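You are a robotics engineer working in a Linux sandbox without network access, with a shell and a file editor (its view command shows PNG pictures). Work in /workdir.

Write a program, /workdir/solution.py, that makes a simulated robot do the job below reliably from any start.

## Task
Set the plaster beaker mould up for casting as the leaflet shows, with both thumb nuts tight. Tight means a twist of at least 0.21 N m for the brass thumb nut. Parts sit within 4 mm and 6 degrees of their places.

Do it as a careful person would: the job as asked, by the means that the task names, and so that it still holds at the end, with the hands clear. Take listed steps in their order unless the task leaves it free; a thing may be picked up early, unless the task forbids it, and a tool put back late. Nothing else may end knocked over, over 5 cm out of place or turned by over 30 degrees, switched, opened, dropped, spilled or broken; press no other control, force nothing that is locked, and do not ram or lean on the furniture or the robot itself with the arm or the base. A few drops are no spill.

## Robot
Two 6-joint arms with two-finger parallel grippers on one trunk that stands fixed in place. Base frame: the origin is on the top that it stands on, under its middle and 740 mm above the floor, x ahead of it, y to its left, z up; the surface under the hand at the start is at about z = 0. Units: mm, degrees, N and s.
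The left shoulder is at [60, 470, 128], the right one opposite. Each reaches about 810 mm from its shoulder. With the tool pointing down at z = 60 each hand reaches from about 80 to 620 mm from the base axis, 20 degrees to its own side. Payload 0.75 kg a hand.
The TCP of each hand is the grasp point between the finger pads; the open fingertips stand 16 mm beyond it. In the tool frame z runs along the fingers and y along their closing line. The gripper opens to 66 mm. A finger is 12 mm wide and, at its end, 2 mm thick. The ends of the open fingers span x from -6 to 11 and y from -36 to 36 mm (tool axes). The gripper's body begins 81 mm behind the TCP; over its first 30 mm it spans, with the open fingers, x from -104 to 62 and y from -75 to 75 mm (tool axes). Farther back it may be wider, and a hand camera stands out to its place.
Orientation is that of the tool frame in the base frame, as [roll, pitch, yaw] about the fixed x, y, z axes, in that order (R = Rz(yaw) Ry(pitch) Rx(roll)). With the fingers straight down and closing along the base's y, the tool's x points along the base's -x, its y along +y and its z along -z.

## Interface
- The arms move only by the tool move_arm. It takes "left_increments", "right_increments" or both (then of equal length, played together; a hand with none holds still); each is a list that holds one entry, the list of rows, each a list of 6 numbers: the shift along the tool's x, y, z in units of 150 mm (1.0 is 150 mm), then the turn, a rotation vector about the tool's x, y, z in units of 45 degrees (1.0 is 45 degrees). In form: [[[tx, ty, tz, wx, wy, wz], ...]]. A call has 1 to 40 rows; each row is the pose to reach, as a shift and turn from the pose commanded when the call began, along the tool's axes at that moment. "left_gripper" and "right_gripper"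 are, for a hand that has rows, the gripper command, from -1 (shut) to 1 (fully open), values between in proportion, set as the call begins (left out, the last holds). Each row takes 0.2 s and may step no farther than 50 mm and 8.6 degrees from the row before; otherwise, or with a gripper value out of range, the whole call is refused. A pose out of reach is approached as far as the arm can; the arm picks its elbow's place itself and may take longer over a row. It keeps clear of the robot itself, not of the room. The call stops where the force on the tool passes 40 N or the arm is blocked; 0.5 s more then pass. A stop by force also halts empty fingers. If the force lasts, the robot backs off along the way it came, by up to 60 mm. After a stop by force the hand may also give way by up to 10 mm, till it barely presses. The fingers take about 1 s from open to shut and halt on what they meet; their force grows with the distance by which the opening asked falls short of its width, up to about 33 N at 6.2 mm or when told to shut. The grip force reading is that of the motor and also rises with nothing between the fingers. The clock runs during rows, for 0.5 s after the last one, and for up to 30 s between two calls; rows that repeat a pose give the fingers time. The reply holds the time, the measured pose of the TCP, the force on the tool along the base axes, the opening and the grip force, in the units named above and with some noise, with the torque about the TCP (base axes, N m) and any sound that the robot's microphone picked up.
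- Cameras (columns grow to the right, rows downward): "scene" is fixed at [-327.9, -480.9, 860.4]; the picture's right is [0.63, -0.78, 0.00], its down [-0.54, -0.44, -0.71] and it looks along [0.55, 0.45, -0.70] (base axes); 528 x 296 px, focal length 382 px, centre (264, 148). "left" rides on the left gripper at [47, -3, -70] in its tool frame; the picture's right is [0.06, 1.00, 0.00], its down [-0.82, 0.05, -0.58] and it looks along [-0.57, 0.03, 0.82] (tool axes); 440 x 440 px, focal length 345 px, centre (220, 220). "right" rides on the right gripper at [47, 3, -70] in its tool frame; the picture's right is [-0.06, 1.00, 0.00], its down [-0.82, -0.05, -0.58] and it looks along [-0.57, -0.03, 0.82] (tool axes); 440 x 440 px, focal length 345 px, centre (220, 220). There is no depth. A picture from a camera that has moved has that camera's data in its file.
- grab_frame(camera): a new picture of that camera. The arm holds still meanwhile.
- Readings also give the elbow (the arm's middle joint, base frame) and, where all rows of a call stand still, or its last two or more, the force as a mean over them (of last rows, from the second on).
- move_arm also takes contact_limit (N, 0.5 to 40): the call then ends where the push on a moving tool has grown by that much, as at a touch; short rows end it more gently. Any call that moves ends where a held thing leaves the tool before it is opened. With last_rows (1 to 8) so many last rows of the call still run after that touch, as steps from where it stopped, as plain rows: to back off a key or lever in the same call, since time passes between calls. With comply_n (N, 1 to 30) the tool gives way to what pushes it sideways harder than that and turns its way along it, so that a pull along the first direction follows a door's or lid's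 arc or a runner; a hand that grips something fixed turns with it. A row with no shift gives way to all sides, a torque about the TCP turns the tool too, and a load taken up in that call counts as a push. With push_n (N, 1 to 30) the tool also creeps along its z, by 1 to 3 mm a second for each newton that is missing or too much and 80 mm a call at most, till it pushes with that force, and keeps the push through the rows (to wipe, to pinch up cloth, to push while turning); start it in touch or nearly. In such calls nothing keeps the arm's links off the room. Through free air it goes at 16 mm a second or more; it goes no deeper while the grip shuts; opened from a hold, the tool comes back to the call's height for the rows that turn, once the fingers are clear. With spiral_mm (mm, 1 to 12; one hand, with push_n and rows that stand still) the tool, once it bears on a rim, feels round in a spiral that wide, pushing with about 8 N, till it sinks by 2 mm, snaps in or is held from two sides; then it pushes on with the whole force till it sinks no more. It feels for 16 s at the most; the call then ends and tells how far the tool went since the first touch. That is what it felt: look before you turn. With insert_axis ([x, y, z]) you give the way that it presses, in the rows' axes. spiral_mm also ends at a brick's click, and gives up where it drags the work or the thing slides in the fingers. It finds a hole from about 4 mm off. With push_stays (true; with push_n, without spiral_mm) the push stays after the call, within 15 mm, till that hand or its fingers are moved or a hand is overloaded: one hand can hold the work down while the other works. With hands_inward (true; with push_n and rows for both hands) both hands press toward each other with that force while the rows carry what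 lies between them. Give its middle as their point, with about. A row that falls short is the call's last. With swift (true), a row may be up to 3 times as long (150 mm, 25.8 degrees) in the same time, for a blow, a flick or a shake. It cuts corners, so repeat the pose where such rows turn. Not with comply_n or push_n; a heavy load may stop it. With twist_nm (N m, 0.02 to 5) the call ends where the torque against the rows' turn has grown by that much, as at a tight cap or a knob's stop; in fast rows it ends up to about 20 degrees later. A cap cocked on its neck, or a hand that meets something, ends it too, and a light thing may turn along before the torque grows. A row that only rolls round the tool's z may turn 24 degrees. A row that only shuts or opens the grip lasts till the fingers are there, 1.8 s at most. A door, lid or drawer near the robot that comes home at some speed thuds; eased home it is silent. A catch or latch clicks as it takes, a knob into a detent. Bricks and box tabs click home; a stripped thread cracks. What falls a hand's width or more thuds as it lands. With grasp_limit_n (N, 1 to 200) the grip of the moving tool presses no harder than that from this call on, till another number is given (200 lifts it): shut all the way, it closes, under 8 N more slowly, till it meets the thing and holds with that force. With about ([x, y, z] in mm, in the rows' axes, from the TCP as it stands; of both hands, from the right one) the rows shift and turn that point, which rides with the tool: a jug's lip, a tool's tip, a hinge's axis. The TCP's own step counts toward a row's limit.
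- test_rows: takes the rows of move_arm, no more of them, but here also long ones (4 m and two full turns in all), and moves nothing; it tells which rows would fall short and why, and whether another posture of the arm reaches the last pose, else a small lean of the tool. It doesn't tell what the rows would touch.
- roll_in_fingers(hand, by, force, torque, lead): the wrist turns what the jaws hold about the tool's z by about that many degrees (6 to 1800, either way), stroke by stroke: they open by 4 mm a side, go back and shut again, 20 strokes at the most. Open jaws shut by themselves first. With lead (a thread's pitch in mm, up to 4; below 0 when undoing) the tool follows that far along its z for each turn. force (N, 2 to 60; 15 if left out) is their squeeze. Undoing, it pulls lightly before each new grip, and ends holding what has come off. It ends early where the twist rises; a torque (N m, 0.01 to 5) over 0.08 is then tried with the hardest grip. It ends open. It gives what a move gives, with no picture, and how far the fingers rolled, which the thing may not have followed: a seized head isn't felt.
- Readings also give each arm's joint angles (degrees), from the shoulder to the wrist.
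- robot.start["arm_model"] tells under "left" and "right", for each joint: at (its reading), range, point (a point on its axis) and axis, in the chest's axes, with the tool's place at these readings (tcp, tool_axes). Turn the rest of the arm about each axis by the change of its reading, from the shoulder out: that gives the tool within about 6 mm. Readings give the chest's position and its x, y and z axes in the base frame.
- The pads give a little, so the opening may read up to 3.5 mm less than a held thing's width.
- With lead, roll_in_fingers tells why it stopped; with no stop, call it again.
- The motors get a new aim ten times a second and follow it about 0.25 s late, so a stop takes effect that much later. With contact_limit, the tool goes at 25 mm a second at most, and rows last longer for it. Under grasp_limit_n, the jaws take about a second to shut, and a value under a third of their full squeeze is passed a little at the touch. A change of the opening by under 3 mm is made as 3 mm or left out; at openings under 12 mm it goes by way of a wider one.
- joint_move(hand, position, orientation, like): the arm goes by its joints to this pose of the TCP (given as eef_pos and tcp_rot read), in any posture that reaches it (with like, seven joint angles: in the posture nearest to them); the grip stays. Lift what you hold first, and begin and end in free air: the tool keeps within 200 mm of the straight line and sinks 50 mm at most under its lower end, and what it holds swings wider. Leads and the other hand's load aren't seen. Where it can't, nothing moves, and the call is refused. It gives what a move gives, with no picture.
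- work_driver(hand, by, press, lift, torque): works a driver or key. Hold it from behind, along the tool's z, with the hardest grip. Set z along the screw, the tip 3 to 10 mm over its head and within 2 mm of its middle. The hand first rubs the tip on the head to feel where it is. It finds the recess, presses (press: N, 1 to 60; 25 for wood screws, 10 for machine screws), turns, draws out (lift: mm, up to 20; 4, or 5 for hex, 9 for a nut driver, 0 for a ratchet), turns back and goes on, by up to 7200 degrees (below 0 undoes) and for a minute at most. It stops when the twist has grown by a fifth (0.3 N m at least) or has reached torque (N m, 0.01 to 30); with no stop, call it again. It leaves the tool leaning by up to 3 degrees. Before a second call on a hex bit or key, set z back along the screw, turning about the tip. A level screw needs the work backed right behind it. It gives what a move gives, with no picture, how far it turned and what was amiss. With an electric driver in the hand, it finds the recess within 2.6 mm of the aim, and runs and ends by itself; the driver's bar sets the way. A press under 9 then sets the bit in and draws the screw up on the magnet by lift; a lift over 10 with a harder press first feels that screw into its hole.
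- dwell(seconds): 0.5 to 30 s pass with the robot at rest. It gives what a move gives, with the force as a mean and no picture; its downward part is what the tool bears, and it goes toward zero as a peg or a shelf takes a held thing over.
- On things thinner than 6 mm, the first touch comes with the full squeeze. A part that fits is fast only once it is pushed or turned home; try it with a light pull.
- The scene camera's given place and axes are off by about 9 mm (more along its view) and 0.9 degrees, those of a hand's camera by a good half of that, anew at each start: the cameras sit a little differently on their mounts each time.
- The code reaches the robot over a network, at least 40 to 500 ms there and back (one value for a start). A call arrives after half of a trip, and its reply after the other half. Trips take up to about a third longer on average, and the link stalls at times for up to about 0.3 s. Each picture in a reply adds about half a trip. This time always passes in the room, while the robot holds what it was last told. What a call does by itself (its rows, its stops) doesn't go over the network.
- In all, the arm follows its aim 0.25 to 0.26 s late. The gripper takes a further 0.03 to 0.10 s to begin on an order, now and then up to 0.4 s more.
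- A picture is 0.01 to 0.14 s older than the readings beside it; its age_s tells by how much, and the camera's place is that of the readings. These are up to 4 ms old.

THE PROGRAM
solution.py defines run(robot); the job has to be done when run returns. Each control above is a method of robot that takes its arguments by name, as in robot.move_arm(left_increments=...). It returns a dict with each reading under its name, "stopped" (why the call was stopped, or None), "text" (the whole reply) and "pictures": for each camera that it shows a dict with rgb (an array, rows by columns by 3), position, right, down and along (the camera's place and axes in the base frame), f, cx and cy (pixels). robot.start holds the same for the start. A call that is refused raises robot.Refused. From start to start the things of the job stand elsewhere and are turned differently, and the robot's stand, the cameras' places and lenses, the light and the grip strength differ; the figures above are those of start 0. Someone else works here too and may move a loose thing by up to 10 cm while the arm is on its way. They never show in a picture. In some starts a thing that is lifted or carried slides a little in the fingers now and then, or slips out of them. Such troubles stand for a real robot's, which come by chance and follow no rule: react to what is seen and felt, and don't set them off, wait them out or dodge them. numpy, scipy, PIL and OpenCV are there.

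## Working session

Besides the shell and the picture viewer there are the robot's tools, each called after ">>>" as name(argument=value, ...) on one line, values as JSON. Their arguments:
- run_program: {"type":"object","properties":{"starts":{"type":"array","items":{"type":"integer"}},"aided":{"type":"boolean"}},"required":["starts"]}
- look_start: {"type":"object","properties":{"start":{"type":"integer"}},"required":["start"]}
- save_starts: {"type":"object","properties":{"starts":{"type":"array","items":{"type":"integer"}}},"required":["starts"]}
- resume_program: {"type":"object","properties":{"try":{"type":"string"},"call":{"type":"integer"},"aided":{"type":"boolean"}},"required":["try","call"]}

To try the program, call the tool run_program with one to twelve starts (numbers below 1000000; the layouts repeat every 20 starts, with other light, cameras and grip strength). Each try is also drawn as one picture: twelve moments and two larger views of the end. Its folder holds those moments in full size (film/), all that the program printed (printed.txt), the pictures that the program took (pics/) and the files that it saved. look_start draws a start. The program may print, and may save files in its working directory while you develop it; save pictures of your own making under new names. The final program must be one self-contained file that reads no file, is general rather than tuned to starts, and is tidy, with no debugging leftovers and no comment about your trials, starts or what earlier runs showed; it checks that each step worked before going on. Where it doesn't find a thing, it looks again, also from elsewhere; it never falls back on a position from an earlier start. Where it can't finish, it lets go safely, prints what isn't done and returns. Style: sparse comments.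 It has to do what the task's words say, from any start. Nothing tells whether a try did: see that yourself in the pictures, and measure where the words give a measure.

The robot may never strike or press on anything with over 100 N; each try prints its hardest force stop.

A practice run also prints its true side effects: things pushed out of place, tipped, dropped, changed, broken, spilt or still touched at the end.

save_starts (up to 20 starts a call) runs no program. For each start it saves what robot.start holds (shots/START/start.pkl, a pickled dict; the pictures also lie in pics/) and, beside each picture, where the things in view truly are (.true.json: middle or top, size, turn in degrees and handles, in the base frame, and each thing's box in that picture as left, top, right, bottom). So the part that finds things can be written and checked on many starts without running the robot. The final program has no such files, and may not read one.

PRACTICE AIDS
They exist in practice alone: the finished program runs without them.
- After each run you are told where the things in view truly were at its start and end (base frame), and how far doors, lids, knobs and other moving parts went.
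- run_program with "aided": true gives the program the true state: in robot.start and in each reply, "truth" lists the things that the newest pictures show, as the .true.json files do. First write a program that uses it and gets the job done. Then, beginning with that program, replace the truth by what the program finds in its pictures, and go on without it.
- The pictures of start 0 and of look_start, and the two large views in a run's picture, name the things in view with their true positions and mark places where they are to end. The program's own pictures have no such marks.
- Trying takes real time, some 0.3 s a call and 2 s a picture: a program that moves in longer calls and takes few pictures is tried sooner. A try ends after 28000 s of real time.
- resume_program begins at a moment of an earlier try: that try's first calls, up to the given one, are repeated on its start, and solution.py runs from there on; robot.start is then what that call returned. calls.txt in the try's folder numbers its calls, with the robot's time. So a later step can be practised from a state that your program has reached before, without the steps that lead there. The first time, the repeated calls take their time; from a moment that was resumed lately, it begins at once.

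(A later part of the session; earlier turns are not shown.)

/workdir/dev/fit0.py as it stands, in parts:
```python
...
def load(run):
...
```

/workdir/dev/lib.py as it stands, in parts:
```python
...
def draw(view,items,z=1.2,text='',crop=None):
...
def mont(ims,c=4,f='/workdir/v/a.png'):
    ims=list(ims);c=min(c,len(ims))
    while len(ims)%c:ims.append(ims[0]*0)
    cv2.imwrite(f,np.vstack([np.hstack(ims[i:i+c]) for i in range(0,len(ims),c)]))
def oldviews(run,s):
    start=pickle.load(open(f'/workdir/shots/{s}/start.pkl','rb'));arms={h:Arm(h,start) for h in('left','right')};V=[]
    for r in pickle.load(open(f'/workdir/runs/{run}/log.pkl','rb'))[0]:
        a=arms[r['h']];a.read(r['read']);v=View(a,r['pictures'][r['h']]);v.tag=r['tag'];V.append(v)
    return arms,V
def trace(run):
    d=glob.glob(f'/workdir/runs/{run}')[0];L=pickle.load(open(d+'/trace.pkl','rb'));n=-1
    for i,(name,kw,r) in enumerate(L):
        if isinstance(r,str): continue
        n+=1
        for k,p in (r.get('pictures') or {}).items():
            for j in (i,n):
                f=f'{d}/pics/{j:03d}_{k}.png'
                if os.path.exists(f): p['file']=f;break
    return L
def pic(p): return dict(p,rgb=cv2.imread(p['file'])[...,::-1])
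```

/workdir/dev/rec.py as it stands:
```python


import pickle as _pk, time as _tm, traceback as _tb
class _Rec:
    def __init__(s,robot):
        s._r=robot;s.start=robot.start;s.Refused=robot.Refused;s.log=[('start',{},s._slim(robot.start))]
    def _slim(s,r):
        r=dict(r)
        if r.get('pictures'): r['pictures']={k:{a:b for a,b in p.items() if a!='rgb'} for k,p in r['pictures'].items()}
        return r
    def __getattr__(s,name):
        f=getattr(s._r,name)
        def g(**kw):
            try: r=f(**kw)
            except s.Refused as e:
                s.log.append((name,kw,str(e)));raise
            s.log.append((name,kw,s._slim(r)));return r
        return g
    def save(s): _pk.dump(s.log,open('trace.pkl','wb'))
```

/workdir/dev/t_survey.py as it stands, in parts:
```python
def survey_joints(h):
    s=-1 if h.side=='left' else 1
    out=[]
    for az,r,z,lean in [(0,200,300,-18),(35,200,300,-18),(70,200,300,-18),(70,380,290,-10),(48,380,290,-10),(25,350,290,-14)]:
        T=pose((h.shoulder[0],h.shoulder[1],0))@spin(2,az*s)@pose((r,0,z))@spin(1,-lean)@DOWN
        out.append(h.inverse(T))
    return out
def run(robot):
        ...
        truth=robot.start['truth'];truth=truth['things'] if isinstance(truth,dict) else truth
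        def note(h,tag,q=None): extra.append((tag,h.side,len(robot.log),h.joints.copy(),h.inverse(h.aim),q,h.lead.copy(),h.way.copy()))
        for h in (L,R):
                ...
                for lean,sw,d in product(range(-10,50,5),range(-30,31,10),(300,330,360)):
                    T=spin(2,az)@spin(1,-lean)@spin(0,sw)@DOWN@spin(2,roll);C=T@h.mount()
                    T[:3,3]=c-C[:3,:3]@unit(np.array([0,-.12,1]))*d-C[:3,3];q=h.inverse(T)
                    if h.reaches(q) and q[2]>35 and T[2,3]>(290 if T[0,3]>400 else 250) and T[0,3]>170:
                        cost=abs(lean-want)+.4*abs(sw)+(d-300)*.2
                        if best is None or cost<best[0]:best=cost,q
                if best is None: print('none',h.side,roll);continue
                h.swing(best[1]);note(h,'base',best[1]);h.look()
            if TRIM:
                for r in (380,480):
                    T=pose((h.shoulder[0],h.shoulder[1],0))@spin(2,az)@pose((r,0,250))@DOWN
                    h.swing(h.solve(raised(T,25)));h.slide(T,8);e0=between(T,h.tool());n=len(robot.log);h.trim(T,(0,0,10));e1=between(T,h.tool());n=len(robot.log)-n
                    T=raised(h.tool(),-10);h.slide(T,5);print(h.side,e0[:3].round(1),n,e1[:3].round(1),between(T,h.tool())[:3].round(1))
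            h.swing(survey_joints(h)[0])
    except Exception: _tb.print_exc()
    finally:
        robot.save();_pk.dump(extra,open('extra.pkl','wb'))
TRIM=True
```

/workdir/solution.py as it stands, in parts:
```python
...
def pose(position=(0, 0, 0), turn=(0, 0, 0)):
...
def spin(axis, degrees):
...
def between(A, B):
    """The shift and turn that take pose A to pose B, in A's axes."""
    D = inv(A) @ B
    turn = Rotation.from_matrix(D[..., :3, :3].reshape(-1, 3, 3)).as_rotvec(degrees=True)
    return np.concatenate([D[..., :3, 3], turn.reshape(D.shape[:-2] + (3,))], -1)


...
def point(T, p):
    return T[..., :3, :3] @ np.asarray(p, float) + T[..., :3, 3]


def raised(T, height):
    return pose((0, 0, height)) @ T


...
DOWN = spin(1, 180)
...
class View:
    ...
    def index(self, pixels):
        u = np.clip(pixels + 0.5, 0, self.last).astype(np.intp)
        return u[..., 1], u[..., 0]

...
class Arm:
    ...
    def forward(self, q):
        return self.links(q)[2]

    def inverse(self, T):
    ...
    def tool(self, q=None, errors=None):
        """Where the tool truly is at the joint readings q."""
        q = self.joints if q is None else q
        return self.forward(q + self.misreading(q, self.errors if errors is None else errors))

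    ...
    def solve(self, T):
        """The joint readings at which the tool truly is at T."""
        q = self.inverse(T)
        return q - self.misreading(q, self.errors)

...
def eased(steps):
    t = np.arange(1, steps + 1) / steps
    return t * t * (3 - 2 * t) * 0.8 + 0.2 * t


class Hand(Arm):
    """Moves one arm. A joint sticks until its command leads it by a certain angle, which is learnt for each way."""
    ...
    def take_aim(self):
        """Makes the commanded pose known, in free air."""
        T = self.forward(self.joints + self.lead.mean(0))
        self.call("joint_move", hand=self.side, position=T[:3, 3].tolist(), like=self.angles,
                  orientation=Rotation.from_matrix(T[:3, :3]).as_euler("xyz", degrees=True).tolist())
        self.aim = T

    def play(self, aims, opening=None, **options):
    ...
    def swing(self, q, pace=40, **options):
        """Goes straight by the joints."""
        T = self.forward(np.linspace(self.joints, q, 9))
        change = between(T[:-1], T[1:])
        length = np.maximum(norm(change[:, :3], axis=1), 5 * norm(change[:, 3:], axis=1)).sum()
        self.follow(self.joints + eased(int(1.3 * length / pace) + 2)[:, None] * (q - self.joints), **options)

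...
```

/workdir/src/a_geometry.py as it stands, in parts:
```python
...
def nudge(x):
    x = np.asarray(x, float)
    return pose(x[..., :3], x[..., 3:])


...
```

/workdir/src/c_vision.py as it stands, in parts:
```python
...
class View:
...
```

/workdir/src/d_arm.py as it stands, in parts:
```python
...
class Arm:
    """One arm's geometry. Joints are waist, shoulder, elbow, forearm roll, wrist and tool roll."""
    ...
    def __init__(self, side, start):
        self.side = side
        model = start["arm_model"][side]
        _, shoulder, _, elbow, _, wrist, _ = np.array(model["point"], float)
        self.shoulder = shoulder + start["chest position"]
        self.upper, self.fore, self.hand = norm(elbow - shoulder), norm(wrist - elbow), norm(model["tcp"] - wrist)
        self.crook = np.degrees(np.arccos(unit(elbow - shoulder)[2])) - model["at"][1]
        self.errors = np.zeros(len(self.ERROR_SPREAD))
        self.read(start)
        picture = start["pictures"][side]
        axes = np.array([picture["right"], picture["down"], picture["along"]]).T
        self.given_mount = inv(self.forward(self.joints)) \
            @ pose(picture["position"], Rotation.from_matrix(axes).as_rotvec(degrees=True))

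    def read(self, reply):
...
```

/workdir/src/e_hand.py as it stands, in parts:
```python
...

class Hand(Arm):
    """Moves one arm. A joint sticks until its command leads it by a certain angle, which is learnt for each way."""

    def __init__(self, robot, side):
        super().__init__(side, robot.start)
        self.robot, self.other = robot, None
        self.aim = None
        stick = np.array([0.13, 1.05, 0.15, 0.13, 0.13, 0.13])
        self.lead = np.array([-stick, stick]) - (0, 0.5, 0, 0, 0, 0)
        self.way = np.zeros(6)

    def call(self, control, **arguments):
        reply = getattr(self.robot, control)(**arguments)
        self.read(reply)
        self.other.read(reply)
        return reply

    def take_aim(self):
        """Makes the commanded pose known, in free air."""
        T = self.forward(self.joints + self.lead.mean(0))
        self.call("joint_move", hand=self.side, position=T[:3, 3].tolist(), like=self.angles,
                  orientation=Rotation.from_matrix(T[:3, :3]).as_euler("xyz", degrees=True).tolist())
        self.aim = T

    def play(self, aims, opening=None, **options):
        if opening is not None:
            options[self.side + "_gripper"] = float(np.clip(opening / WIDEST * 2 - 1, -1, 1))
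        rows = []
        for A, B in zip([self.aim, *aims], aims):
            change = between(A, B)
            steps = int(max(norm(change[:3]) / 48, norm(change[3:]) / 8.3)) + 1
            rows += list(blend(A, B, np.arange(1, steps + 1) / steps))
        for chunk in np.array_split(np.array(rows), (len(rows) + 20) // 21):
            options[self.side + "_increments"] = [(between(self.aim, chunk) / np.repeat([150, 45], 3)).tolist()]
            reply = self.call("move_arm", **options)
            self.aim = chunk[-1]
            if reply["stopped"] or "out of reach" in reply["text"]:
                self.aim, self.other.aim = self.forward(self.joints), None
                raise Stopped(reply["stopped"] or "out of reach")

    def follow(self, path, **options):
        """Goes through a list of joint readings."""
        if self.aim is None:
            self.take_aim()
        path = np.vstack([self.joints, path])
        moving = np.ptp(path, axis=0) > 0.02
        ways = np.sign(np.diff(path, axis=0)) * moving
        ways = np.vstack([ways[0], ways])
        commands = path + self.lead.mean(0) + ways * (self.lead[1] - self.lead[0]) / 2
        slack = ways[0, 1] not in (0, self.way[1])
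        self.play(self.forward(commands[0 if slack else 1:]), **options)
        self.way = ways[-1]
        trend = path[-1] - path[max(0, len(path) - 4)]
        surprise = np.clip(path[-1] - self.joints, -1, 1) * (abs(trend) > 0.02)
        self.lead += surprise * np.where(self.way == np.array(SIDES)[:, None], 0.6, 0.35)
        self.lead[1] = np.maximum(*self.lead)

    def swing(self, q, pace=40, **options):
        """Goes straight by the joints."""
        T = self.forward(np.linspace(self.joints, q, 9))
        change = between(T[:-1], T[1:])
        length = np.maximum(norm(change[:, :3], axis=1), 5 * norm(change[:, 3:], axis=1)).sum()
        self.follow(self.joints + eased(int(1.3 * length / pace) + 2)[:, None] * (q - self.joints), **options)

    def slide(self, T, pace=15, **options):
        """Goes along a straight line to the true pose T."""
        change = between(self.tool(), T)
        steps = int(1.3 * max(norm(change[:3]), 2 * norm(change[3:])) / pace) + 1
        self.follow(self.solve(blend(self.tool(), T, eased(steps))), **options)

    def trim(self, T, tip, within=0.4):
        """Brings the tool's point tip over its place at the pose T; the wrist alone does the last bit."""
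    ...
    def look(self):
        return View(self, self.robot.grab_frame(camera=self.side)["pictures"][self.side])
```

```bash
cd /workdir && cat > /tmp/a.py <<'EOF'
exec(open('/workdir/dev/lib.py').read())
np.set_printoptions(precision=1)
for E in pickle.load(open('runs/010_start4/extra.pkl','rb')): print('x',E[:,0]);print('z',E[:,2]);print('r',E[:,4]);print('y',E[:,1])
L=trace('010_start4')
for l in L[72:88]: print(l[2]['right_joint angles'],l[2]['right_eef_pos'],l[2].get('right_mean force'))
EOF
python3 /tmp/a.py
```

```text
x [ 0.1  0.1  0.1  0.3  0.3  0.3  0.3  0.3  0.3  0.   0.   0.  -0.4 -0.2]
z [5.  4.8 4.6 5.6 5.4 5.2 5.  4.8 4.7 4.5 4.3 4.1 4.  4.2]
r [0.8 0.8 0.8 0.8 0.8 0.8 0.8 0.8 0.8 0.7 0.7 0.7 0.6 0.7]
y [-0.9 -0.9 -0.9 -0.9 -0.9 -0.9 -0.9 -0.9 -0.9 -0.9 -0.9 -0.9 -0.9 -0.9]
x [-0.   0.1 -0.4  0.   0.1  0.1 -0.4 -0.4 -0.4 -0.4 -0.7 -0.5 -0.5 -0.3]
z [4.2 4.1 3.5 3.8 4.9 4.4 3.8 3.2 3.8 4.2 4.5 4.5 3.9 4.6]
r [0.7 0.8 0.6 0.7 0.8 0.8 0.6 0.6 0.6 0.7 0.6 0.7 0.7 0.7]
y [ 0.   0.  -0.2 -0.2 -0.2 -0.2 -0.2 -0.2 -0.2 -0.2 -0.3 -0.2 -0.2 -0.2]
x [ 0.2  0.1 -0.1 -0.2 -0.3 -0.1 -0.4 -0.1  0.  -0.4 -0.1  0.1  0.7  0.8]
z [5.6 6.  5.4 5.5 5.8 6.6 5.6 6.1 5.4 6.2 5.9 7.1 7.7 7.4]
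r [0.8 0.8 0.7 0.7 0.7 0.8 0.6 0.7 0.7 0.7 0.7 0.8 0.9 1. ]
y [-0.3 -0.5 -0.5 -0.4 -0.4 -0.3 -0.3 -0.4 -0.5 -0.3 -0.3 -0.4 -0.4 -0.5]
x [-0.2 -0.3 -0.2  0.1  0.2  0.4 -0.2  0.4 -0.7 -0.5  0.1  0.2  0.6  0.5]
z [2.9 3.6 4.5 3.9 3.9 4.4 2.8 3.5 2.2 1.6 1.8 1.6 1.5 1.6]
r [0.7 0.7 0.8 0.8 0.8 0.8 0.6 0.7 0.4 0.4 0.4 0.4 0.4 0.5]
y [0.4 0.4 0.4 0.5 0.3 0.6 0.5 0.3 0.2 0.4 0.3 0.3 0.2 0.3]
x [-1.  -1.1 -0.9 -0.8 -0.8 -0.5 -0.1  0.6 -0.3  0.4  0.6  1.   0.7  0.5]
z [7.1 7.3 6.6 6.7 7.5 7.5 7.2 7.3 5.3 6.  6.  5.9 4.6 3. ]
r [0.8 0.8 0.8 0.8 0.9 0.9 0.9 1.  0.7 0.8 0.7 0.7 0.6 0.3]
y [ 0.  -0.2 -0.2 -0.2 -0.2 -0.2 -0.1 -0.1 -0.1 -0.4 -0.3 -0.4 -0.3 -0.3]
x [-0.2 -0.7  0.1  0.   0.1  0.   0.1  0.9  0.3  0.1 -0.1  0.1  0.2  0. ]
z [5.2 5.1 6.6 6.2 6.2 6.1 5.7 6.4 5.3 3.5 2.5 2.4 1.8 2.7]
r [1.  0.9 1.  1.  0.9 1.  0.9 1.  0.8 0.7 0.6 0.6 0.5 0.5]
y [ 0.1 -0.1 -0.2 -0.2 -0.1 -0.2 -0.1 -0.1 -0.1 -0.1 -0.2 -0.1 -0.1 -0.1]
x [-0.1 -0.2  0.2  0.2 -0.1  0.   0.1  1.1  0.3  0.9  0.6  0.4]
z [3.2 4.8 5.3 5.3 4.6 4.3 3.9 4.6 3.3 3.8 2.9 2.7]
r [0.7 0.7 0.9 0.8 0.7 0.7 0.7 0.8 0.6 0.7 0.6 0.5]
y [-0.5 -0.6 -0.4 -0.6 -0.6 -0.6 -0.6 -0.3 -0.6 -0.6 -0.7 -0.5]
[0.0, 21.2, 0.0, 68.4, 0.0, 91.3, -0.1] [521.0, -470.0, 188.9] [3.14, -0.06, 2.55]
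[0.0, 21.2, 0.0, 69.1, 0.0, 90.5, -0.1] [521.1, -470.2, 184.7] [3.69, 0.0, 2.55]
[0.0, 21.2, 0.0, 69.8, 0.0, 89.9, -0.1] [520.9, -470.2, 181.4] [3.19, 0.01, 2.92]
[0.0, 21.2, 0.0, 70.5, 0.0, 89.1, -0.1] [520.8, -470.2, 177.3] [3.8, -0.37, 2.28]
[0.0, 21.2, 0.0, 71.4, 0.0, 88.2, -0.1] [520.8, -470.2, 172.5] [3.71, -0.06, 2.31]
[0.0, 21.2, 0.0, 72.2, 0.0, 87.5, -0.1] [520.5, -470.2, 168.5] [3.68, -0.29, 2.29]
[0.0, 21.2, 0.0, 72.9, 0.0, 86.9, -0.1] [520.1, -470.1, 164.8] [3.53, -0.04, 2.17]
[0.0, 21.2, 0.0, 73.7, 0.0, 86.2, -0.1] [519.4, -470.1, 160.7] [3.79, -0.2, 2.19]
[0.0, 21.2, 0.0, 74.0, 0.0, 85.5, -0.1] [520.3, -470.1, 158.7] [3.12, 0.12, 2.46]
[0.0, 21.3, 0.0, 74.9, 0.0, 84.7, -0.1] [519.6, -470.4, 154.0] [3.35, -0.37, 2.27]
[0.0, 21.3, 0.0, 75.7, 0.0, 83.8, -0.1] [519.4, -470.3, 150.0] [2.75, -0.03, 2.19]
[0.0, 21.3, 0.0, 76.4, 0.0, 83.1, -0.1] [519.0, -470.4, 146.1] [2.96, 0.02, 2.13]
[0.0, 21.3, 0.0, 76.9, 0.0, 82.5, -0.1] [519.3, -470.3, 143.4] [2.35, -0.14, 2.37]
[0.0, 21.3, 0.0, 77.4, 0.0, 81.7, -0.1] [519.5, -470.3, 141.0] [1.83, -0.09, 2.48]
[0.0, 21.0, 0.0, 63.2, 0.0, 96.1, 0.0] [520.8, -469.9, 216.9] None
[0.0, 21.1, 0.0, 63.1, 0.0, 96.0, -0.1] [521.4, -470.0, 217.6] None
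```

```bash
cd /workdir && cat > dev/t_noise.py <<'EOF'

def run(robot):
    robot=_Rec(robot);extra=[]
    try:
        L,h=Hand(robot,'left'),Hand(robot,'right');L.other,h.other=h,L
        h.aim=h.forward(h.joints)
        top=pose((570,-470,150))@DOWN
        h.swing(h.inverse(top));h.take_aim();h.play([raised(top,-20)]*3);q0=h.inverse(h.aim)
        I=np.eye(6)
        for name,seq,rows in [('waist',[I[0]*.06*k for k in range(20)],1),('roll',[I[5]*.1*k for k in range(20)],1),('wrist',[-I[4]*.1*k for k in range(20)],1),
              ('wjump',[I[0]*2*(k%2) for k in range(12)],1),('alljump',[np.array([1,2,2,1,1,1])*2*(k%2) for k in range(12)],1),('allslow',[np.array([1,2,2,1,1,1])*2*(k%2) for k in range(12)],6)]:
            h.play([h.forward(q0)]*2);E=[];p=0
            for d in seq:
                h.play(h.forward(q0+p+(d-p)*eased(rows)[:,None]));p=d;E.append(np.r_[h.joints-q0-d,between(h.aim,h.forward(h.joints))])
            extra.append((name,np.array(E)))
    except Exception: _tb.print_exc()
    finally:
        robot.save();_pk.dump(extra,open('extra.pkl','wb'))
EOF
cat src/*.py dev/rec.py dev/t_noise.py > solution.py
```

```text
(no output)
```

>>> run_program(starts=[4], aided=true)

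```text
start 4: the program ran to its end; ended at 119 s after 105 calls; force stops 0; side effects: none; picture: runs/011_start4/film.png
truly, at the start (base frame, mm): mould clamp base middle [369.0, 43.0, 101.0], turned 2.0 degrees; plaster foot block middle [460.0, 365.0, 29.0], turned -90.0 degrees; plaster mould half middle [352.0, 365.0, 50.0], turned -90.0 degrees; plaster mould half middle [238.0, 321.0, 50.0], turned 136.0 degrees; mould hoop middle [507.0, -235.0, 21.0], turned 25.0 degrees; plaster pouring collar middle [368.0, 180.0, 28.0], turned -150.0 degrees; wooden clamp bar middle [192.0, -226.0, 16.0], turned 27.0 degrees; slip funnel middle [465.0, -100.0, 43.0], turned -90.0 degrees; brass thumb nut middle [365.0, -94.0, 21.0], turned 76.0 degrees; brass thumb nut middle [330.0, -227.0, 21.0], turned -10.0 degrees; mould board middle [375.0, 75.0, 6.0], turned -90.0 degrees; wooden funnel ring middle [465.0, -100.0, 24.0], turned -90.0 degrees; mould leaflet middle [640.0, 345.0, 133.0], turned -90.0 degrees
truly, at the end (base frame, mm): mould clamp base middle [369.0, 43.0, 101.0], turned 2.0 degrees; plaster foot block middle [460.0, 365.0, 29.0], turned -90.0 degrees; plaster mould half middle [352.0, 365.0, 50.0], turned -90.0 degrees; plaster mould half middle [238.0, 321.0, 50.0], turned 136.0 degrees; mould hoop middle [507.0, -235.0, 21.0], turned 25.0 degrees; plaster pouring collar middle [368.0, 180.0, 28.0], turned -150.0 degrees; wooden clamp bar middle [192.0, -226.0, 16.0], turned 27.0 degrees; slip funnel middle [465.0, -100.0, 43.0], turned -90.0 degrees; brass thumb nut middle [365.0, -94.0, 21.0], turned 76.0 degrees; brass thumb nut middle [330.0, -227.0, 21.0], turned -10.0 degrees; mould board middle [375.0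, 75.0, 6.0], turned -90.0 degrees; wooden funnel ring middle [465.0, -100.0, 24.0], turned -90.0 degrees; mould leaflet middle [640.0, 345.0, 133.0], turned -90.0 degrees
```

```bash
cd /workdir && cat > /tmp/a.py <<'EOF'
exec(open('/workdir/dev/lib.py').read())
for (n,E),j in zip(pickle.load(open('runs/011_start4/extra.pkl','rb')),(0,5,4,0,0,0)):
    print(n,E[:,j]);print('   std',E[3::2].std(0),E[2::2].std(0))
EOF
python3 /tmp/a.py
```

```text
waist [-0.15 -0.21 -0.27 -0.2  -0.26 -0.2  -0.26 -0.32 -0.15 -0.11 -0.11 -0.11 -0.11 -0.1  -0.19 -0.23 -0.26 -0.32 -0.29 -0.29]
   std [0.09 0.1  0.13 0.08 0.17 0.13 0.16 0.62 0.36 0.08 0.14 0.12] [0.07 0.1  0.15 0.08 0.18 0.13 0.21 0.41 0.3  0.08 0.14 0.1 ]
roll [-0.17 -0.27 -0.1  -0.2  -0.31 -0.41 -0.51 -0.44 -0.44 -0.54 -0.64 -0.43 -0.22 -0.32 -0.42 -0.01 -0.11 -0.21 -0.31 -0.22]
   std [0.01 0.04 0.05 0.06 0.16 0.15 0.42 0.19 0.13 0.07 0.15 0.14] [0.01 0.03 0.04 0.06 0.12 0.17 0.31 0.19 0.13 0.07 0.12 0.16]
wrist [ 0.01  0.11  0.21  0.31 -0.25  0.14 -0.1  -0.16 -0.08  0.02  0.1  -0.09  0.03  0.03  0.2   0.32  0.04 -0.13 -0.03  0.06]
   std [0.   0.02 0.12 0.03 0.17 0.13 0.28 0.13 0.52 0.03 0.09 0.13] [0.01 0.02 0.11 0.04 0.14 0.13 0.35 0.18 0.51 0.04 0.08 0.13]
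wjump [-0.01 -0.36  0.22 -0.25  0.24 -0.2   0.22 -0.15  0.28 -0.19  0.16 -0.16]
   std [0.03 0.03 0.11 0.05 0.19 0.06 0.48 0.2  0.71 0.05 0.12 0.04] [0.04 0.03 0.09 0.06 0.03 0.07 0.38 0.35 0.48 0.06 0.1  0.05]
alljump [ 0.07 -0.28 -0.09 -0.3  -0.14 -0.44 -0.06 -0.36  0.09 -0.26  0.22 -0.27]
   std [0.07 0.15 0.19 0.1  0.1  0.06 0.54 0.6  0.39 0.11 0.04 0.05] [0.13 0.17 0.25 0.13 0.19 0.23 0.39 0.99 0.87 0.13 0.11 0.16]
allslow [ 0.13 -0.26  0.14 -0.26 -0.01 -0.15  0.12 -0.21  0.04 -0.15  0.08 -0.28]
   std [0.06 0.19 0.35 0.01 0.19 0.06 0.88 0.46 1.16 0.01 0.19 0.05] [0.05 0.09 0.13 0.05 0.1  0.06 0.33 0.48 0.32 0.05 0.09 0.  ]
```

```bash
cd /workdir && cat > dev/lead.py <<'EOF'
exec(open('/workdir/dev/lib.py').read())
for hyp in (0,1):
  R=[]
  for d in sorted(glob.glob('/workdir/runs/'+sys.argv[1]+'_*')):
    L=pickle.load(open(d+'/trace.pkl','rb'))
    for side in ('left','right'):
        a=Arm(side,L[0][2]);aim=None
        for i,(name,kw,r) in enumerate(L):
            if name in('grab_frame','start') or isinstance(r,str): continue
            q0=a.joints;a.read(r)
            if r['stopped'] or 'out of reach' in r['text'] or name=='roll_in_fingers': aim=None
            if name=='joint_move' and kw['hand']==side: aim=a.forward(a.joints) if hyp else pose(kw['position'],Rotation.from_euler('xyz',kw['orientation'],degrees=True).as_rotvec(degrees=True))
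            if aim is None or side+'_increments' not in kw: continue
            aim=aim@nudge(np.array(kw[side+'_increments'][0][-1])*np.repeat([150,45],3));R.append((a.joints,a.joints-q0,a.inverse(aim)-a.joints))
  q,dq,e=map(np.array,zip(*R));g=np.sin(np.radians(q[:,1]+11.2))
  for j in range(6):
    m=(abs(dq[:,j])>1)&(q[:,2]>40);w=np.sign(dq[:,j]);A=np.c_[np.ones(len(q)),w,g,w*g][m];k=np.linalg.lstsq(A,e[m,j],rcond=None)[0];print(hyp,j,m.sum(),k,(e[m,j]-A@k).std().round(2))
EOF
python3 dev/lead.py 009
```

```text
0 0 68 [ 0.02  0.27 -0.01 -0.17] 0.14
0 1 61 [-0.76  0.81 -1.2   0.49] 0.16
0 2 73 [-0.45  0.54  0.41 -0.23] 0.27
0 3 38 [-0.09  0.14  0.18 -0.14] 0.11
0 4 81 [ 0.02  0.22 -0.25  0.1 ] 0.2
0 5 40 [ 0.05  0.17 -0.27  0.29] 0.14
1 0 68 [ 0.03  0.19 -0.26  0.1 ] 0.31
1 1 61 [-0.78  0.78 -1.34  0.57] 0.22
1 2 73 [-0.38  0.59  0.4  -0.36] 0.35
1 3 38 [-0.49  0.15  1.27 -0.16] 0.22
1 4 81 [-0.17  0.21 -0.15  0.13] 0.24
1 5 40 [ 0.22  0.13 -0.83  0.44] 0.2
```

```bash
cd /workdir && python3 - <<'EOF'
s=open('src/e_hand.py').read()
a=s.index('class Hand');b=s.index('    def call(')
s=s[:a]+'''class Hand(Arm):
    """Moves one arm. Its joints sag, and stick until the command leads them by a certain angle."""

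    def __init__(self, robot, side):
        super().__init__(side, robot.start)
        self.robot, self.other = robot, None
        self.aim, self.aim_known = self.forward(self.joints), False
        self.learnt = np.zeros((2, 6))

    def lead(self, q, way):
        """How far the command has to lie from the joints q to move them that way."""
        load = np.sin(np.radians(q[..., 1:2] + self.crook)) * np.eye(6)[1]
        sag, stick = (0, 0.76, 0.3, 0, 0.05, 0) + 1.2 * load, (0.18, 0.8, 0.35, 0.1, 0.2, 0.2) + 0.5 * load
        return self.learnt[0] - sag + way * (stick + self.learnt[1])

'''+s[b:]
s=s.replace("self.joints + self.lead.mean(0))\n        self.call","self.joints + self.lead(self.joints, 0))\n        self.call").replace("        self.aim = T\n","        self.aim, self.aim_known = T, True\n")
s=s.replace('''                self.aim, self.other.aim = self.forward(self.joints), None
''','''                for hand in (self, self.other):
                    hand.aim, hand.aim_known = hand.forward(hand.joints), False
''')
a=s.index('    def follow');b=s.index('    def swing')
s=s[:a]+'''    def follow(self, path, **options):
        """Goes through a list of joint readings."""
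        path = np.vstack([self.joints, path])
        ways = np.sign(np.diff(path, axis=0))
        ways = np.vstack([ways[0], ways])
        before = self.inverse(self.aim)
        commands = np.where(np.ptp(path, axis=0) > 0.03, path + self.lead(path, ways), before)
        slack = abs(commands[0] - before).max() > 0.8
        rest = norm(np.ptp(path, axis=0)) > 3
        self.play(self.forward([*commands[not slack:], *[commands[-1]] * int(rest)]), **options)
        moved = abs(path[-1] - path[max(0, len(path) - 3)]) > 0.03
        surprise = np.clip(path[-1] - self.joints, -0.5, 0.5) * moved
        self.learnt[0] = self.learnt[0] * (0.7 if rest else 1) + 0.3 * surprise
        self.learnt[1] = np.clip(self.learnt[1] + 0.08 * surprise * ways[-1], -0.1, 0.5)

'''.replace("commands[not slack:]","commands[0 if slack else 1:]")+s[b:]
open('src/e_hand.py','w').write(s)
s=open('dev/t_survey.py').read()
s=s.replace(",h.lead.copy(),h.way.copy()","").replace("h.aim=h.forward(h.joints)","pass")
a=s.index("            if TRIM:");b=s.index("            h.swing(survey_joints(h)[0])")
s=s[:a]+'''            if h is R:
                h.swing(survey_joints(h)[0]);tip=(0,0,10);out=[]
                for r,z in ((450,110),(520,190)):
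                  for kind in 'AB':
                    T=pose((h.shoulder[0],h.shoulder[1],0))@pose((r,0,z))@DOWN@spin(2,40)
                    err=lambda T=T:point(T,tip)-point(h.tool(),tip)
                    h.swing(h.solve(pose((-30,20 if r>500 else -20,0))@raised(T,30)));n=len(robot.log)
                    if kind=='A':
                        h.slide(raised(T,10));h.slide(T,8);e0=err();h.trim(T,tip,.5)
                    else:
                        h.slide(raised(T,20));h.slide(raised(T,10),8);e0=err()
                        for k in range(8):
                            e=err()
                            if norm(e[:2])<.5 and e[2]>-3:break
                            s=np.sign(e[1]);t=np.radians(h.joints[0]+s*.15-h.inverse(h.aim)[0])*r+e[1]
                            t=s*max(s*t,.7*abs(e[1]))*(abs(e[1])>.3)
                            h.play([pose((.7*e[0],t,np.clip(e[2]/2,-3,-1)))@h.aim])
                    e1=err();n=len(robot.log)-n;h.play([raised(h.aim,-2.5),raised(h.aim,-5)]);out.append(np.r_[e0,e1,err(),n,between(T,h.tool())[3:]])
                _pk.dump(out,open('trim.pkl','wb'))
'''+s[b:]
open('dev/t_survey.py','w').write(s)
EOF
cat src/*.py dev/rec.py dev/t_survey.py > solution.py
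```

```text
(no output)
```

>>> run_program(starts=[3,5,6,7,8,9,10,11], aided=true)

```text
start 3: the program ran to its end; ended at 128 s after 76 calls; force stops 0; side effects: none; picture: runs/012_start3/film.png
truly, at the start (base frame, mm): mould clamp base middle [345.0, -37.0, 101.0], turned -170.0 degrees; plaster foot block middle [456.0, 325.0, 29.0], turned -94.0 degrees; plaster mould half middle [362.0, 330.0, 50.0], turned -93.0 degrees; plaster mould half middle [206.0, 327.0, 48.0], turned 171.0 degrees; mould hoop middle [494.0, -333.0, 21.0], turned -114.0 degrees; plaster pouring collar middle [462.0, 159.0, 28.0], turned 95.0 degrees; wooden clamp bar middle [280.0, -305.0, 18.0], turned 93.0 degrees; slip funnel middle [465.0, -200.0, 43.0], turned -90.0 degrees; brass thumb nut middle [377.0, -219.0, 21.0], turned -103.0 degrees; brass thumb nut middle [381.0, -347.0, 21.0], turned 115.0 degrees; mould board middle [375.0, -25.0, 6.0], turned -90.0 degrees; wooden funnel ring middle [465.0, -200.0, 24.0], turned -90.0 degrees; mould leaflet middle [640.0, 245.0, 133.0], turned -90.0 degrees
truly, at the end (base frame, mm): mould clamp base middle [345.0, -37.0, 101.0], turned -170.0 degrees; plaster foot block middle [456.0, 325.0, 29.0], turned -94.0 degrees; plaster mould half middle [362.0, 330.0, 50.0], turned -93.0 degrees; plaster mould half middle [206.0, 327.0, 48.0], turned 171.0 degrees; mould hoop middle [494.0, -333.0, 21.0], turned -114.0 degrees; plaster pouring collar middle [462.0, 159.0, 28.0], turned 95.0 degrees; wooden clamp bar middle [280.0, -305.0, 18.0], turned 93.0 degrees; slip funnel middle [465.0, -200.0, 43.0], turned -90.0 degrees; brass thumb nut middle [377.0, -219.0, 21.0], turned -103.0 degrees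; brass thumb nut middle [381.0, -347.0, 21.0], turned 115.0 degrees; orange t-shirt middle [359.0, 521.0, 35.0], its own corners (two of the hem, then the upper outer ends) [[279.0, 526.0, 2.0], [356.0, 545.0, 2.0], [376.0, 421.0, 1.0], [299.0, 593.0, 3.0]], the middle of its top edge [452.0, 469.0, 2.0], 18% lying open; wooden funnel ring middle [465.0, -200.0, 24.0], turned -90.0 degrees

start 5: the program ran to its end; ended at 156 s after 83 calls; force stops 0; side effects: none; picture: runs/012_start5/film.png
truly, at the start (base frame, mm): mould clamp base middle [315.0, 182.0, 101.0], turned 1.0 degrees; plaster foot block middle [472.0, 431.0, 29.0], turned -73.0 degrees; plaster mould half middle [352.0, 365.0, 50.0], turned -90.0 degrees; plaster mould half middle [242.0, 436.0, 50.0], turned 102.0 degrees; mould hoop middle [497.0, -287.0, 19.0], turned 36.0 degrees; plaster pouring collar middle [386.0, 51.0, 28.0], turned 2.0 degrees; wooden clamp bar middle [201.0, -184.0, 15.0], turned -77.0 degrees; slip funnel middle [465.0, -100.0, 43.0], turned -90.0 degrees; brass thumb nut middle [340.0, -51.0, 21.0], turned -61.0 degrees; brass thumb nut middle [351.0, -291.0, 21.0], turned 130.0 degrees; wooden funnel ring middle [465.0, -100.0, 24.0], turned -90.0 degrees; mould board middle [375.0, 75.0, 6.0], turned -90.0 degrees; mould leaflet middle [640.0, 345.0, 133.0], turned -90.0 degrees
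truly, at the end (base frame, mm): mould clamp base middle [315.0, 182.0, 101.0], turned 1.0 degrees; plaster foot block middle [472.0, 431.0, 29.0], turned -73.0 degrees; plaster mould half middle [352.0, 365.0, 50.0], turned -90.0 degrees; plaster mould half middle [242.0, 436.0, 50.0], turned 102.0 degrees; mould hoop middle [497.0, -287.0, 19.0], turned 36.0 degrees; plaster pouring collar middle [386.0, 51.0, 28.0], turned 2.0 degrees; wooden clamp bar middle [201.0, -184.0, 15.0], turned -77.0 degrees; slip funnel middle [465.0, -100.0, 43.0], turned -90.0 degrees; brass thumb nut middle [340.0, -51.0, 21.0], turned -61.0 degrees; brass thumb nut middle [351.0, -291.0, 21.0], turned 130.0 degrees; orange t-shirt middle [359.0, 621.0, 35.0], its own corners (two of the hem, then the upper outer ends) [[279.0, 626.0, 2.0], [356.0, 645.0, 2.0], [376.0, 521.0, 1.0], [299.0, 693.0, 3.0]], the middle of its top edge [452.0, 569.0, 2.0], 18% lying open; mould leaflet middle [640.0, 345.0, 133.0], turned -90.0 degrees

start 6: the program ran to its end; ended at 136 s after 90 calls; force stops 0; side effects: none; picture: runs/012_start6/film.png
truly, at the start (base frame, mm): mould clamp base middle [325.0, 25.0, 101.0], turned -90.0 degrees; plaster foot block middle [410.0, 315.0, 29.0], turned -90.0 degrees; plaster mould half middle [302.0, 315.0, 50.0], turned -90.0 degrees; plaster mould half middle [203.0, 253.0, 50.0], turned 67.0 degrees; mould hoop middle [453.0, -312.0, 21.0], turned -16.0 degrees; plaster pouring collar middle [333.0, 196.0, 28.0], turned -88.0 degrees; wooden clamp bar middle [157.0, -230.0, 17.0], turned 139.0 degrees; slip funnel middle [438.0, -67.0, 39.0], turned -84.0 degrees; brass thumb nut middle [352.0, -174.0, 21.0],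 turned -152.0 degrees; brass thumb nut middle [346.0, -250.0, 21.0], turned -3.0 degrees; mould board middle [325.0, 25.0, 6.0], turned -90.0 degrees; wooden funnel ring middle [415.0, -150.0, 24.0], turned -90.0 degrees; mould leaflet middle [594.0, 294.0, 133.0], turned -89.0 degrees
truly, at the end (base frame, mm): mould clamp base middle [325.0, 25.0, 101.0], turned -90.0 degrees; plaster foot block middle [410.0, 315.0, 29.0], turned -90.0 degrees; plaster mould half middle [302.0, 315.0, 50.0], turned -90.0 degrees; plaster mould half middle [203.0, 253.0, 50.0], turned 67.0 degrees; mould hoop middle [453.0, -312.0, 21.0], turned -16.0 degrees; plaster pouring collar middle [333.0, 196.0, 28.0], turned -88.0 degrees; wooden clamp bar middle [157.0, -230.0, 17.0], turned 139.0 degrees; slip funnel middle [438.0, -67.0, 39.0], turned -84.0 degrees; brass thumb nut middle [352.0, -174.0, 21.0], turned -152.0 degrees; brass thumb nut middle [346.0, -250.0, 21.0], turned -3.0 degrees; orange t-shirt middle [309.0, 571.0, 35.0], its own corners (two of the hem, then the upper outer ends) [[229.0, 576.0, 2.0], [306.0, 595.0, 2.0], [326.0, 471.0, 1.0], [249.0, 643.0, 3.0]], the middle of its top edge [402.0, 519.0, 2.0], 18% lying open; mould leaflet middle [594.0, 294.0, 133.0], turned -89.0 degrees; wooden funnel ring middle [415.0, -150.0, 24.0], turned -90.0 degrees

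start 7: the program ran to its end; ended at 134 s after 88 calls; force stops 0; side effects: none; picture: runs/012_start7/film.png
truly, at the start (base frame, mm): mould clamp base middle [356.0, 55.0, 101.0], turned 171.0 degrees; plaster foot block middle [410.0, 315.0, 29.0], turned -90.0 degrees; plaster mould half middle [302.0, 315.0, 50.0], turned -90.0 degrees; plaster mould half middle [151.0, 268.0, 47.0], turned 16.0 degrees; mould hoop middle [416.0, -253.0, 21.0], turned -99.0 degrees; plaster pouring collar middle [345.0, 200.0, 28.0], turned -12.0 degrees; wooden clamp bar middle [219.0, -261.0, 18.0], turned 101.0 degrees; slip funnel middle [399.0, -76.0, 39.0], turned -176.0 degrees; brass thumb nut middle [342.0, -78.0, 21.0], turned -87.0 degrees; brass thumb nut middle [370.0, -356.0, 13.0], turned 87.0 degrees; wooden funnel ring middle [415.0, -150.0, 24.0], turned -90.0 degrees; mould board middle [325.0, 25.0, 6.0], turned -90.0 degrees; mould leaflet middle [593.0, 306.0, 133.0], turned -90.0 degrees
truly, at the end (base frame, mm): mould clamp base middle [356.0, 55.0, 101.0], turned 171.0 degrees; plaster foot block middle [410.0, 315.0, 29.0], turned -90.0 degrees; plaster mould half middle [302.0, 315.0, 50.0], turned -90.0 degrees; plaster mould half middle [151.0, 268.0, 47.0], turned 16.0 degrees; mould hoop middle [416.0, -253.0, 21.0], turned -99.0 degrees; plaster pouring collar middle [345.0, 200.0, 28.0], turned -12.0 degrees; wooden clamp bar middle [219.0, -261.0, 18.0], turned 101.0 degrees; slip funnel middle [399.0, -76.0, 39.0], turned -176.0 degrees; brass thumb nut middle [342.0, -78.0, 21.0], turned -87.0 degrees; brass thumb nut middle [370.0, -356.0, 13.0], turned 87.0 degrees; orange t-shirt middle [309.0, 571.0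, 35.0], its own corners (two of the hem, then the upper outer ends) [[229.0, 576.0, 2.0], [306.0, 595.0, 2.0], [326.0, 471.0, 1.0], [249.0, 643.0, 3.0]], the middle of its top edge [402.0, 519.0, 2.0], 18% lying open; mould leaflet middle [593.0, 306.0, 133.0], turned -90.0 degrees; wooden funnel ring middle [415.0, -150.0, 24.0], turned -90.0 degrees

start 8: the program ran to its end; ended at 142 s after 78 calls; force stops 0; side effects: none; picture: runs/012_start8/film.png
truly, at the start (base frame, mm): mould clamp base middle [321.0, 50.0, 101.0], turned -112.0 degrees; plaster foot block middle [467.0, 331.0, 29.0], turned 88.0 degrees; plaster mould half middle [358.0, 283.0, 50.0], turned 99.0 degrees; plaster mould half middle [225.0, 286.0, 50.0], turned 84.0 degrees; mould hoop middle [495.0, -313.0, 21.0], turned 127.0 degrees; plaster pouring collar middle [475.0, 150.0, 28.0], turned -90.0 degrees; wooden clamp bar middle [304.0, -260.0, 18.0], turned -35.0 degrees; slip funnel middle [498.0, -51.0, 39.0], turned 76.0 degrees; brass thumb nut middle [502.0, 66.0, 21.0], turned -118.0 degrees; brass thumb nut middle [392.0, -405.0, 13.0], turned 57.0 degrees; mould board middle [375.0, -25.0, 6.0], turned -90.0 degrees; wooden funnel ring middle [465.0, -200.0, 24.0], turned -90.0 degrees; mould leaflet middle [641.0, 237.0, 133.0], turned -90.0 degrees
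truly, at the end (base frame, mm): mould clamp base middle [321.0, 50.0, 101.0], turned -112.0 degrees; plaster foot block middle [467.0, 331.0, 29.0], turned 88.0 degrees; plaster mould half middle [358.0, 283.0, 50.0], turned 99.0 degrees; plaster mould half middle [225.0, 286.0, 50.0], turned 84.0 degrees; mould hoop middle [495.0, -313.0, 21.0], turned 127.0 degrees; plaster pouring collar middle [475.0, 150.0, 28.0], turned -90.0 degrees; wooden clamp bar middle [304.0, -260.0, 18.0], turned -35.0 degrees; slip funnel middle [498.0, -51.0, 39.0], turned 76.0 degrees; brass thumb nut middle [392.0, -405.0, 13.0], turned 57.0 degrees; orange t-shirt middle [359.0, 521.0, 35.0], its own corners (two of the hem, then the upper outer ends) [[279.0, 526.0, 2.0], [356.0, 545.0, 2.0], [376.0, 421.0, 1.0], [299.0, 593.0, 3.0]], the middle of its top edge [452.0, 469.0, 2.0], 18% lying open; wooden funnel ring middle [465.0, -200.0, 24.0], turned -90.0 degrees

start 9: the program ran to its end; ended at 130 s after 80 calls; force stops 0; side effects: none; picture: runs/012_start9/film.png
truly, at the start (base frame, mm): mould clamp base middle [375.0, 75.0, 101.0], turned -90.0 degrees; plaster foot block middle [460.0, 365.0, 29.0], turned -90.0 degrees; plaster mould half middle [352.0, 365.0, 50.0], turned -90.0 degrees; plaster mould half middle [254.0, 317.0, 50.0], turned 78.0 degrees; mould hoop middle [519.0, -240.0, 21.0], turned 20.0 degrees; plaster pouring collar middle [514.0, -17.0, 28.0], turned 79.0 degrees; wooden clamp bar middle [230.0, -181.0, 18.0], turned -117.0 degrees; slip funnel middle [465.0, -100.0, 43.0], turned -90.0 degrees; brass thumb nut middle [517.0, 65.0, 21.0], turned -156.0 degrees; brass thumb nut middle [341.0, -288.0, 21.0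], turned -101.0 degrees; wooden funnel ring middle [465.0, -100.0, 24.0], turned -90.0 degrees; mould board middle [375.0, 75.0, 6.0], turned -90.0 degrees; mould leaflet middle [640.0, 345.0, 133.0], turned -90.0 degrees
truly, at the end (base frame, mm): mould clamp base middle [375.0, 75.0, 101.0], turned -90.0 degrees; plaster foot block middle [460.0, 365.0, 29.0], turned -90.0 degrees; plaster mould half middle [352.0, 365.0, 50.0], turned -90.0 degrees; plaster mould half middle [254.0, 317.0, 50.0], turned 78.0 degrees; mould hoop middle [519.0, -240.0, 21.0], turned 20.0 degrees; plaster pouring collar middle [514.0, -17.0, 28.0], turned 79.0 degrees; wooden clamp bar middle [230.0, -181.0, 18.0], turned -117.0 degrees; slip funnel middle [465.0, -100.0, 43.0], turned -90.0 degrees; brass thumb nut middle [517.0, 65.0, 21.0], turned -156.0 degrees; brass thumb nut middle [341.0, -288.0, 21.0], turned -101.0 degrees; orange t-shirt middle [359.0, 621.0, 35.0], its own corners (two of the hem, then the upper outer ends) [[279.0, 626.0, 2.0], [356.0, 645.0, 2.0], [376.0, 521.0, 1.0], [299.0, 693.0, 3.0]], the middle of its top edge [452.0, 569.0, 2.0], 18% lying open

start 10: the program ran to its end; ended at 140 s after 79 calls; force stops 0; side effects: none; picture: runs/012_start10/film.png
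truly, at the start (base frame, mm): mould clamp base middle [332.0, 90.0, 101.0], turned 83.0 degrees; plaster foot block middle [461.0, 393.0, 29.0], turned -86.0 degrees; plaster mould half middle [352.0, 365.0, 50.0], turned -90.0 degrees; plaster mould half middle [192.0, 305.0, 38.0], turned -90.0 degrees; mould hoop middle [490.0, -219.0, 21.0], turned -123.0 degrees; plaster pouring collar middle [475.0, 250.0, 28.0], turned -90.0 degrees; wooden clamp bar middle [195.0, -220.0, 16.0], turned 53.0 degrees; slip funnel middle [517.0, -9.0, 39.0], turned 141.0 degrees; brass thumb nut middle [311.0, -74.0, 21.0], turned -40.0 degrees; brass thumb nut middle [350.0, -237.0, 21.0], turned -61.0 degrees; wooden funnel ring middle [465.0, -100.0, 24.0], turned -90.0 degrees; mould board middle [375.0, 75.0, 6.0], turned -90.0 degrees; mould leaflet middle [640.0, 345.0, 133.0], turned -90.0 degrees
truly, at the end (base frame, mm): mould clamp base middle [332.0, 90.0, 101.0], turned 83.0 degrees; plaster foot block middle [461.0, 393.0, 29.0], turned -86.0 degrees; plaster mould half middle [352.0, 365.0, 50.0], turned -90.0 degrees; plaster mould half middle [192.0, 305.0, 38.0], turned -90.0 degrees; mould hoop middle [490.0, -219.0, 21.0], turned -123.0 degrees; plaster pouring collar middle [475.0, 250.0, 28.0], turned -90.0 degrees; wooden clamp bar middle [195.0, -220.0, 16.0], turned 53.0 degrees; slip funnel middle [517.0, -9.0, 39.0], turned 141.0 degrees; brass thumb nut middle [311.0, -74.0, 21.0], turned -40.0 degrees; brass thumb nut middle [350.0, -237.0, 21.0], turned -61.0 degrees; orange t-shirt middle [359.0, 621.0, 35.0], its own corners (two of the hem, then the upper outer ends) [[279.0, 626.0, 2.0], [356.0, 645.0, 2.0], [376.0, 521.0, 1.0], [299.0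, 693.0, 3.0]], the middle of its top edge [452.0, 569.0, 2.0], 18% lying open; mould leaflet middle [640.0, 345.0, 133.0], turned -90.0 degrees

start 11: the program ran to its end; ended at 138 s after 78 calls; force stops 0; side effects: none; picture: runs/012_start11/film.png
truly, at the start (base frame, mm): mould clamp base middle [312.0, 17.0, 101.0], turned -21.0 degrees; plaster foot block middle [451.0, 344.0, 29.0], turned -5.0 degrees; plaster mould half middle [352.0, 315.0, 50.0], turned -90.0 degrees; plaster mould half middle [191.0, 274.0, 45.0], turned -71.0 degrees; mould hoop middle [490.0, -338.0, 19.0], turned 165.0 degrees; plaster pouring collar middle [394.0, 209.0, 28.0], turned -100.0 degrees; wooden clamp bar middle [186.0, -194.0, 15.0], turned 175.0 degrees; slip funnel middle [506.0, -20.0, 39.0], turned 82.0 degrees; brass thumb nut middle [377.0, -179.0, 21.0], turned 114.0 degrees; brass thumb nut middle [352.0, -275.0, 21.0], turned 90.0 degrees; mould board middle [375.0, 25.0, 6.0], turned -90.0 degrees; wooden funnel ring middle [465.0, -150.0, 24.0], turned -90.0 degrees; mould leaflet middle [640.0, 295.0, 133.0], turned -90.0 degrees
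truly, at the end (base frame, mm): mould clamp base middle [312.0, 17.0, 101.0], turned -21.0 degrees; plaster foot block middle [451.0, 344.0, 29.0], turned -5.0 degrees; plaster mould half middle [352.0, 315.0, 50.0], turned -90.0 degrees; plaster mould half middle [191.0, 274.0, 45.0], turned -71.0 degrees; mould hoop middle [490.0, -338.0, 19.0], turned 165.0 degrees; plaster pouring collar middle [394.0, 209.0, 28.0], turned -100.0 degrees; wooden clamp bar middle [186.0, -194.0, 15.0], turned 175.0 degrees; slip funnel middle [506.0, -20.0, 39.0], turned 82.0 degrees; brass thumb nut middle [377.0, -179.0, 21.0], turned 114.0 degrees; brass thumb nut middle [352.0, -275.0, 21.0], turned 90.0 degrees; orange t-shirt middle [359.0, 571.0, 35.0], its own corners (two of the hem, then the upper outer ends) [[279.0, 576.0, 2.0], [356.0, 595.0, 2.0], [376.0, 471.0, 1.0], [299.0, 643.0, 3.0]], the middle of its top edge [452.0, 519.0, 2.0], 18% lying open
```

```bash
cd /workdir; cat > /tmp/a.py <<'EOF'
exec(open('/workdir/dev/lib.py').read())
A=np.array([pickle.load(open(f,'rb')) for f in glob.glob('runs/012*/trim.pkl')]);print(A.shape);print(A.mean(0));print(A.std(0))
EOF
python3 /tmp/a.py
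```

```text
(8, 4, 13)
[[ -0.74   0.06  -1.51  -0.03   0.09  -0.48   0.2   -0.05   3.46   3.5    0.09  -0.05  -0.03]
 [ -0.61  -0.24 -10.69   0.1   -0.06  -1.66  -0.05  -0.15   3.06   5.38  -0.08  -0.12   0.06]
 [ -0.1    0.48   0.1   -0.21  -0.01   0.29  -0.57  -0.05   4.46   5.75  -0.07  -0.07  -0.08]
 [ -0.03   0.11  -9.45  -0.06  -0.05   1.4    0.11   0.2    7.12   6.62   0.23   0.26  -0.07]]
[[0.5  0.43 0.92 0.25 0.34 0.87 0.91 0.27 1.14 1.87 0.23 0.17 0.11]
 [0.76 0.4  0.66 0.24 0.17 1.49 0.48 0.36 0.85 0.7  0.1  0.12 0.23]
 [0.7  0.7  1.28 0.33 0.41 0.55 1.01 0.38 1.67 2.05 0.31 0.33 0.13]
 [0.92 0.85 3.23 0.22 0.17 5.08 0.5  0.42 6.19 1.58 0.54 0.67 0.23]]
```

```bash
cd /workdir
python3 - <<'EOF'
s=open('dev/lib.py').read()
a=s.index('def trace')
s=s[:a]+'''def trace(run):
    d=glob.glob(f'/workdir/runs/{run}')[0];L=pickle.load(open(d+'/trace.pkl','rb'))
    F={k:sorted(glob.glob(f'{d}/pics/*_{k}.png'),key=lambda f:int(os.path.basename(f).split('_')[0])) for k in('left','right','scene')}
    for name,kw,r in L:
        if isinstance(r,str): continue
        for k,p in (r.get('pictures') or {}).items(): p['file']=F[k].pop(0)
    assert not any(F.values())
    return L
def pic(p): return dict(p,rgb=cv2.imread(p['file'])[...,::-1])
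def surveyed(run):
    L=trace(run);arms={h:Arm(h,L[0][2]) for h in('left','right')};V=[]
    tags={e[2]:e[0] for e in pickle.load(open(f'/workdir/runs/{run}/extra.pkl','rb'))}
    for i,(name,kw,r) in enumerate(L):
        if name=='grab_frame':
            v=View(arms[kw['camera']],pic(r['pictures'][kw['camera']]));v.tag=tags[i];V.append(v)
        else: [a.read(r) for a in arms.values()]
    return arms,V
RUNS=[os.path.basename(d) for d in sorted(glob.glob('/workdir/runs/009_*')+glob.glob('/workdir/runs/012_*'),key=lambda d:int(d.split('start')[1]))]
def truth(s): return json.load(open(f'/workdir/shots/{s%20}/pics/000_scene.true.json'))['things']
'''
open('dev/lib.py','w').write(s)
EOF
cat > /tmp/a.py <<'EOF'
exec(open('/workdir/dev/lib.py').read())
I=[]
for r in RUNS:
    arms,V=surveyed(r);S=[v for v in V if v.tag=='survey']
    print(r,len(V),len(truth(int(r.split('start')[1]))),*[np.median(np.vstack([v.rgb[v.free] for v in S if v.arm is a]),0) for a in arms.values()],np.array([np.median(v.rgb[v.free][:,1]) for v in S]))
    I+=[draw(S[1],[],.6,r[4:]),draw(S[10],[],.6)]
mont(I,6)
EOF
python3 /tmp/a.py
```

```text
009_start0 20 13 [130. 114.  93.] [132. 118.  92.] [126. 115. 118. 103. 106. 135. 121. 115. 126. 114. 113. 116.]
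009_start1 20 13 [129. 117.  94.] [124. 117.  90.] [122. 121. 117. 113. 102. 137. 121. 113. 113. 123. 111. 119.]
009_start2 20 13 [153. 140. 118.] [128. 124. 102.] [160. 146. 143. 135. 123. 145. 115. 115. 134. 141. 126. 125.]
012_start3 20 13 [130. 115.  93.] [129. 115.  90.] [132. 114. 125. 109. 106. 110. 112. 109. 122. 122. 110. 113.]
012_start5 20 13 [140. 128. 108.] [142. 124.  95.] [127. 119. 139. 128. 124. 129. 122. 130. 129. 125. 116. 122.]
012_start6 20 13 [141. 127. 111.] [141. 132. 112.] [133. 130. 126. 116. 132. 152. 128. 127. 142. 133. 133. 133.]
012_start7 20 13 [121. 106.  86.] [132. 119.  92.] [112. 101. 115.  99.  97. 112. 122. 120. 117. 126. 120. 110.]
012_start8 20 13 [119. 109.  95.] [133. 125. 108.] [113. 117. 119.  99. 101. 116. 128. 119. 133. 129. 122. 117.]
012_start9 20 13 [126. 114.  98.] [140. 129. 104.] [122. 120. 122. 106. 105. 118. 134. 122. 137. 132. 123. 127.]
012_start10 20 13 [118. 102.  78.] [149. 126.  93.] [111. 101. 110. 100.  92. 109. 121. 122. 134. 122. 125. 131.]
012_start11 20 13 [135. 116.  91.] [138. 123.  95.] [119. 108. 131. 115. 103. 120. 119. 122. 126. 124. 124. 124.]
```

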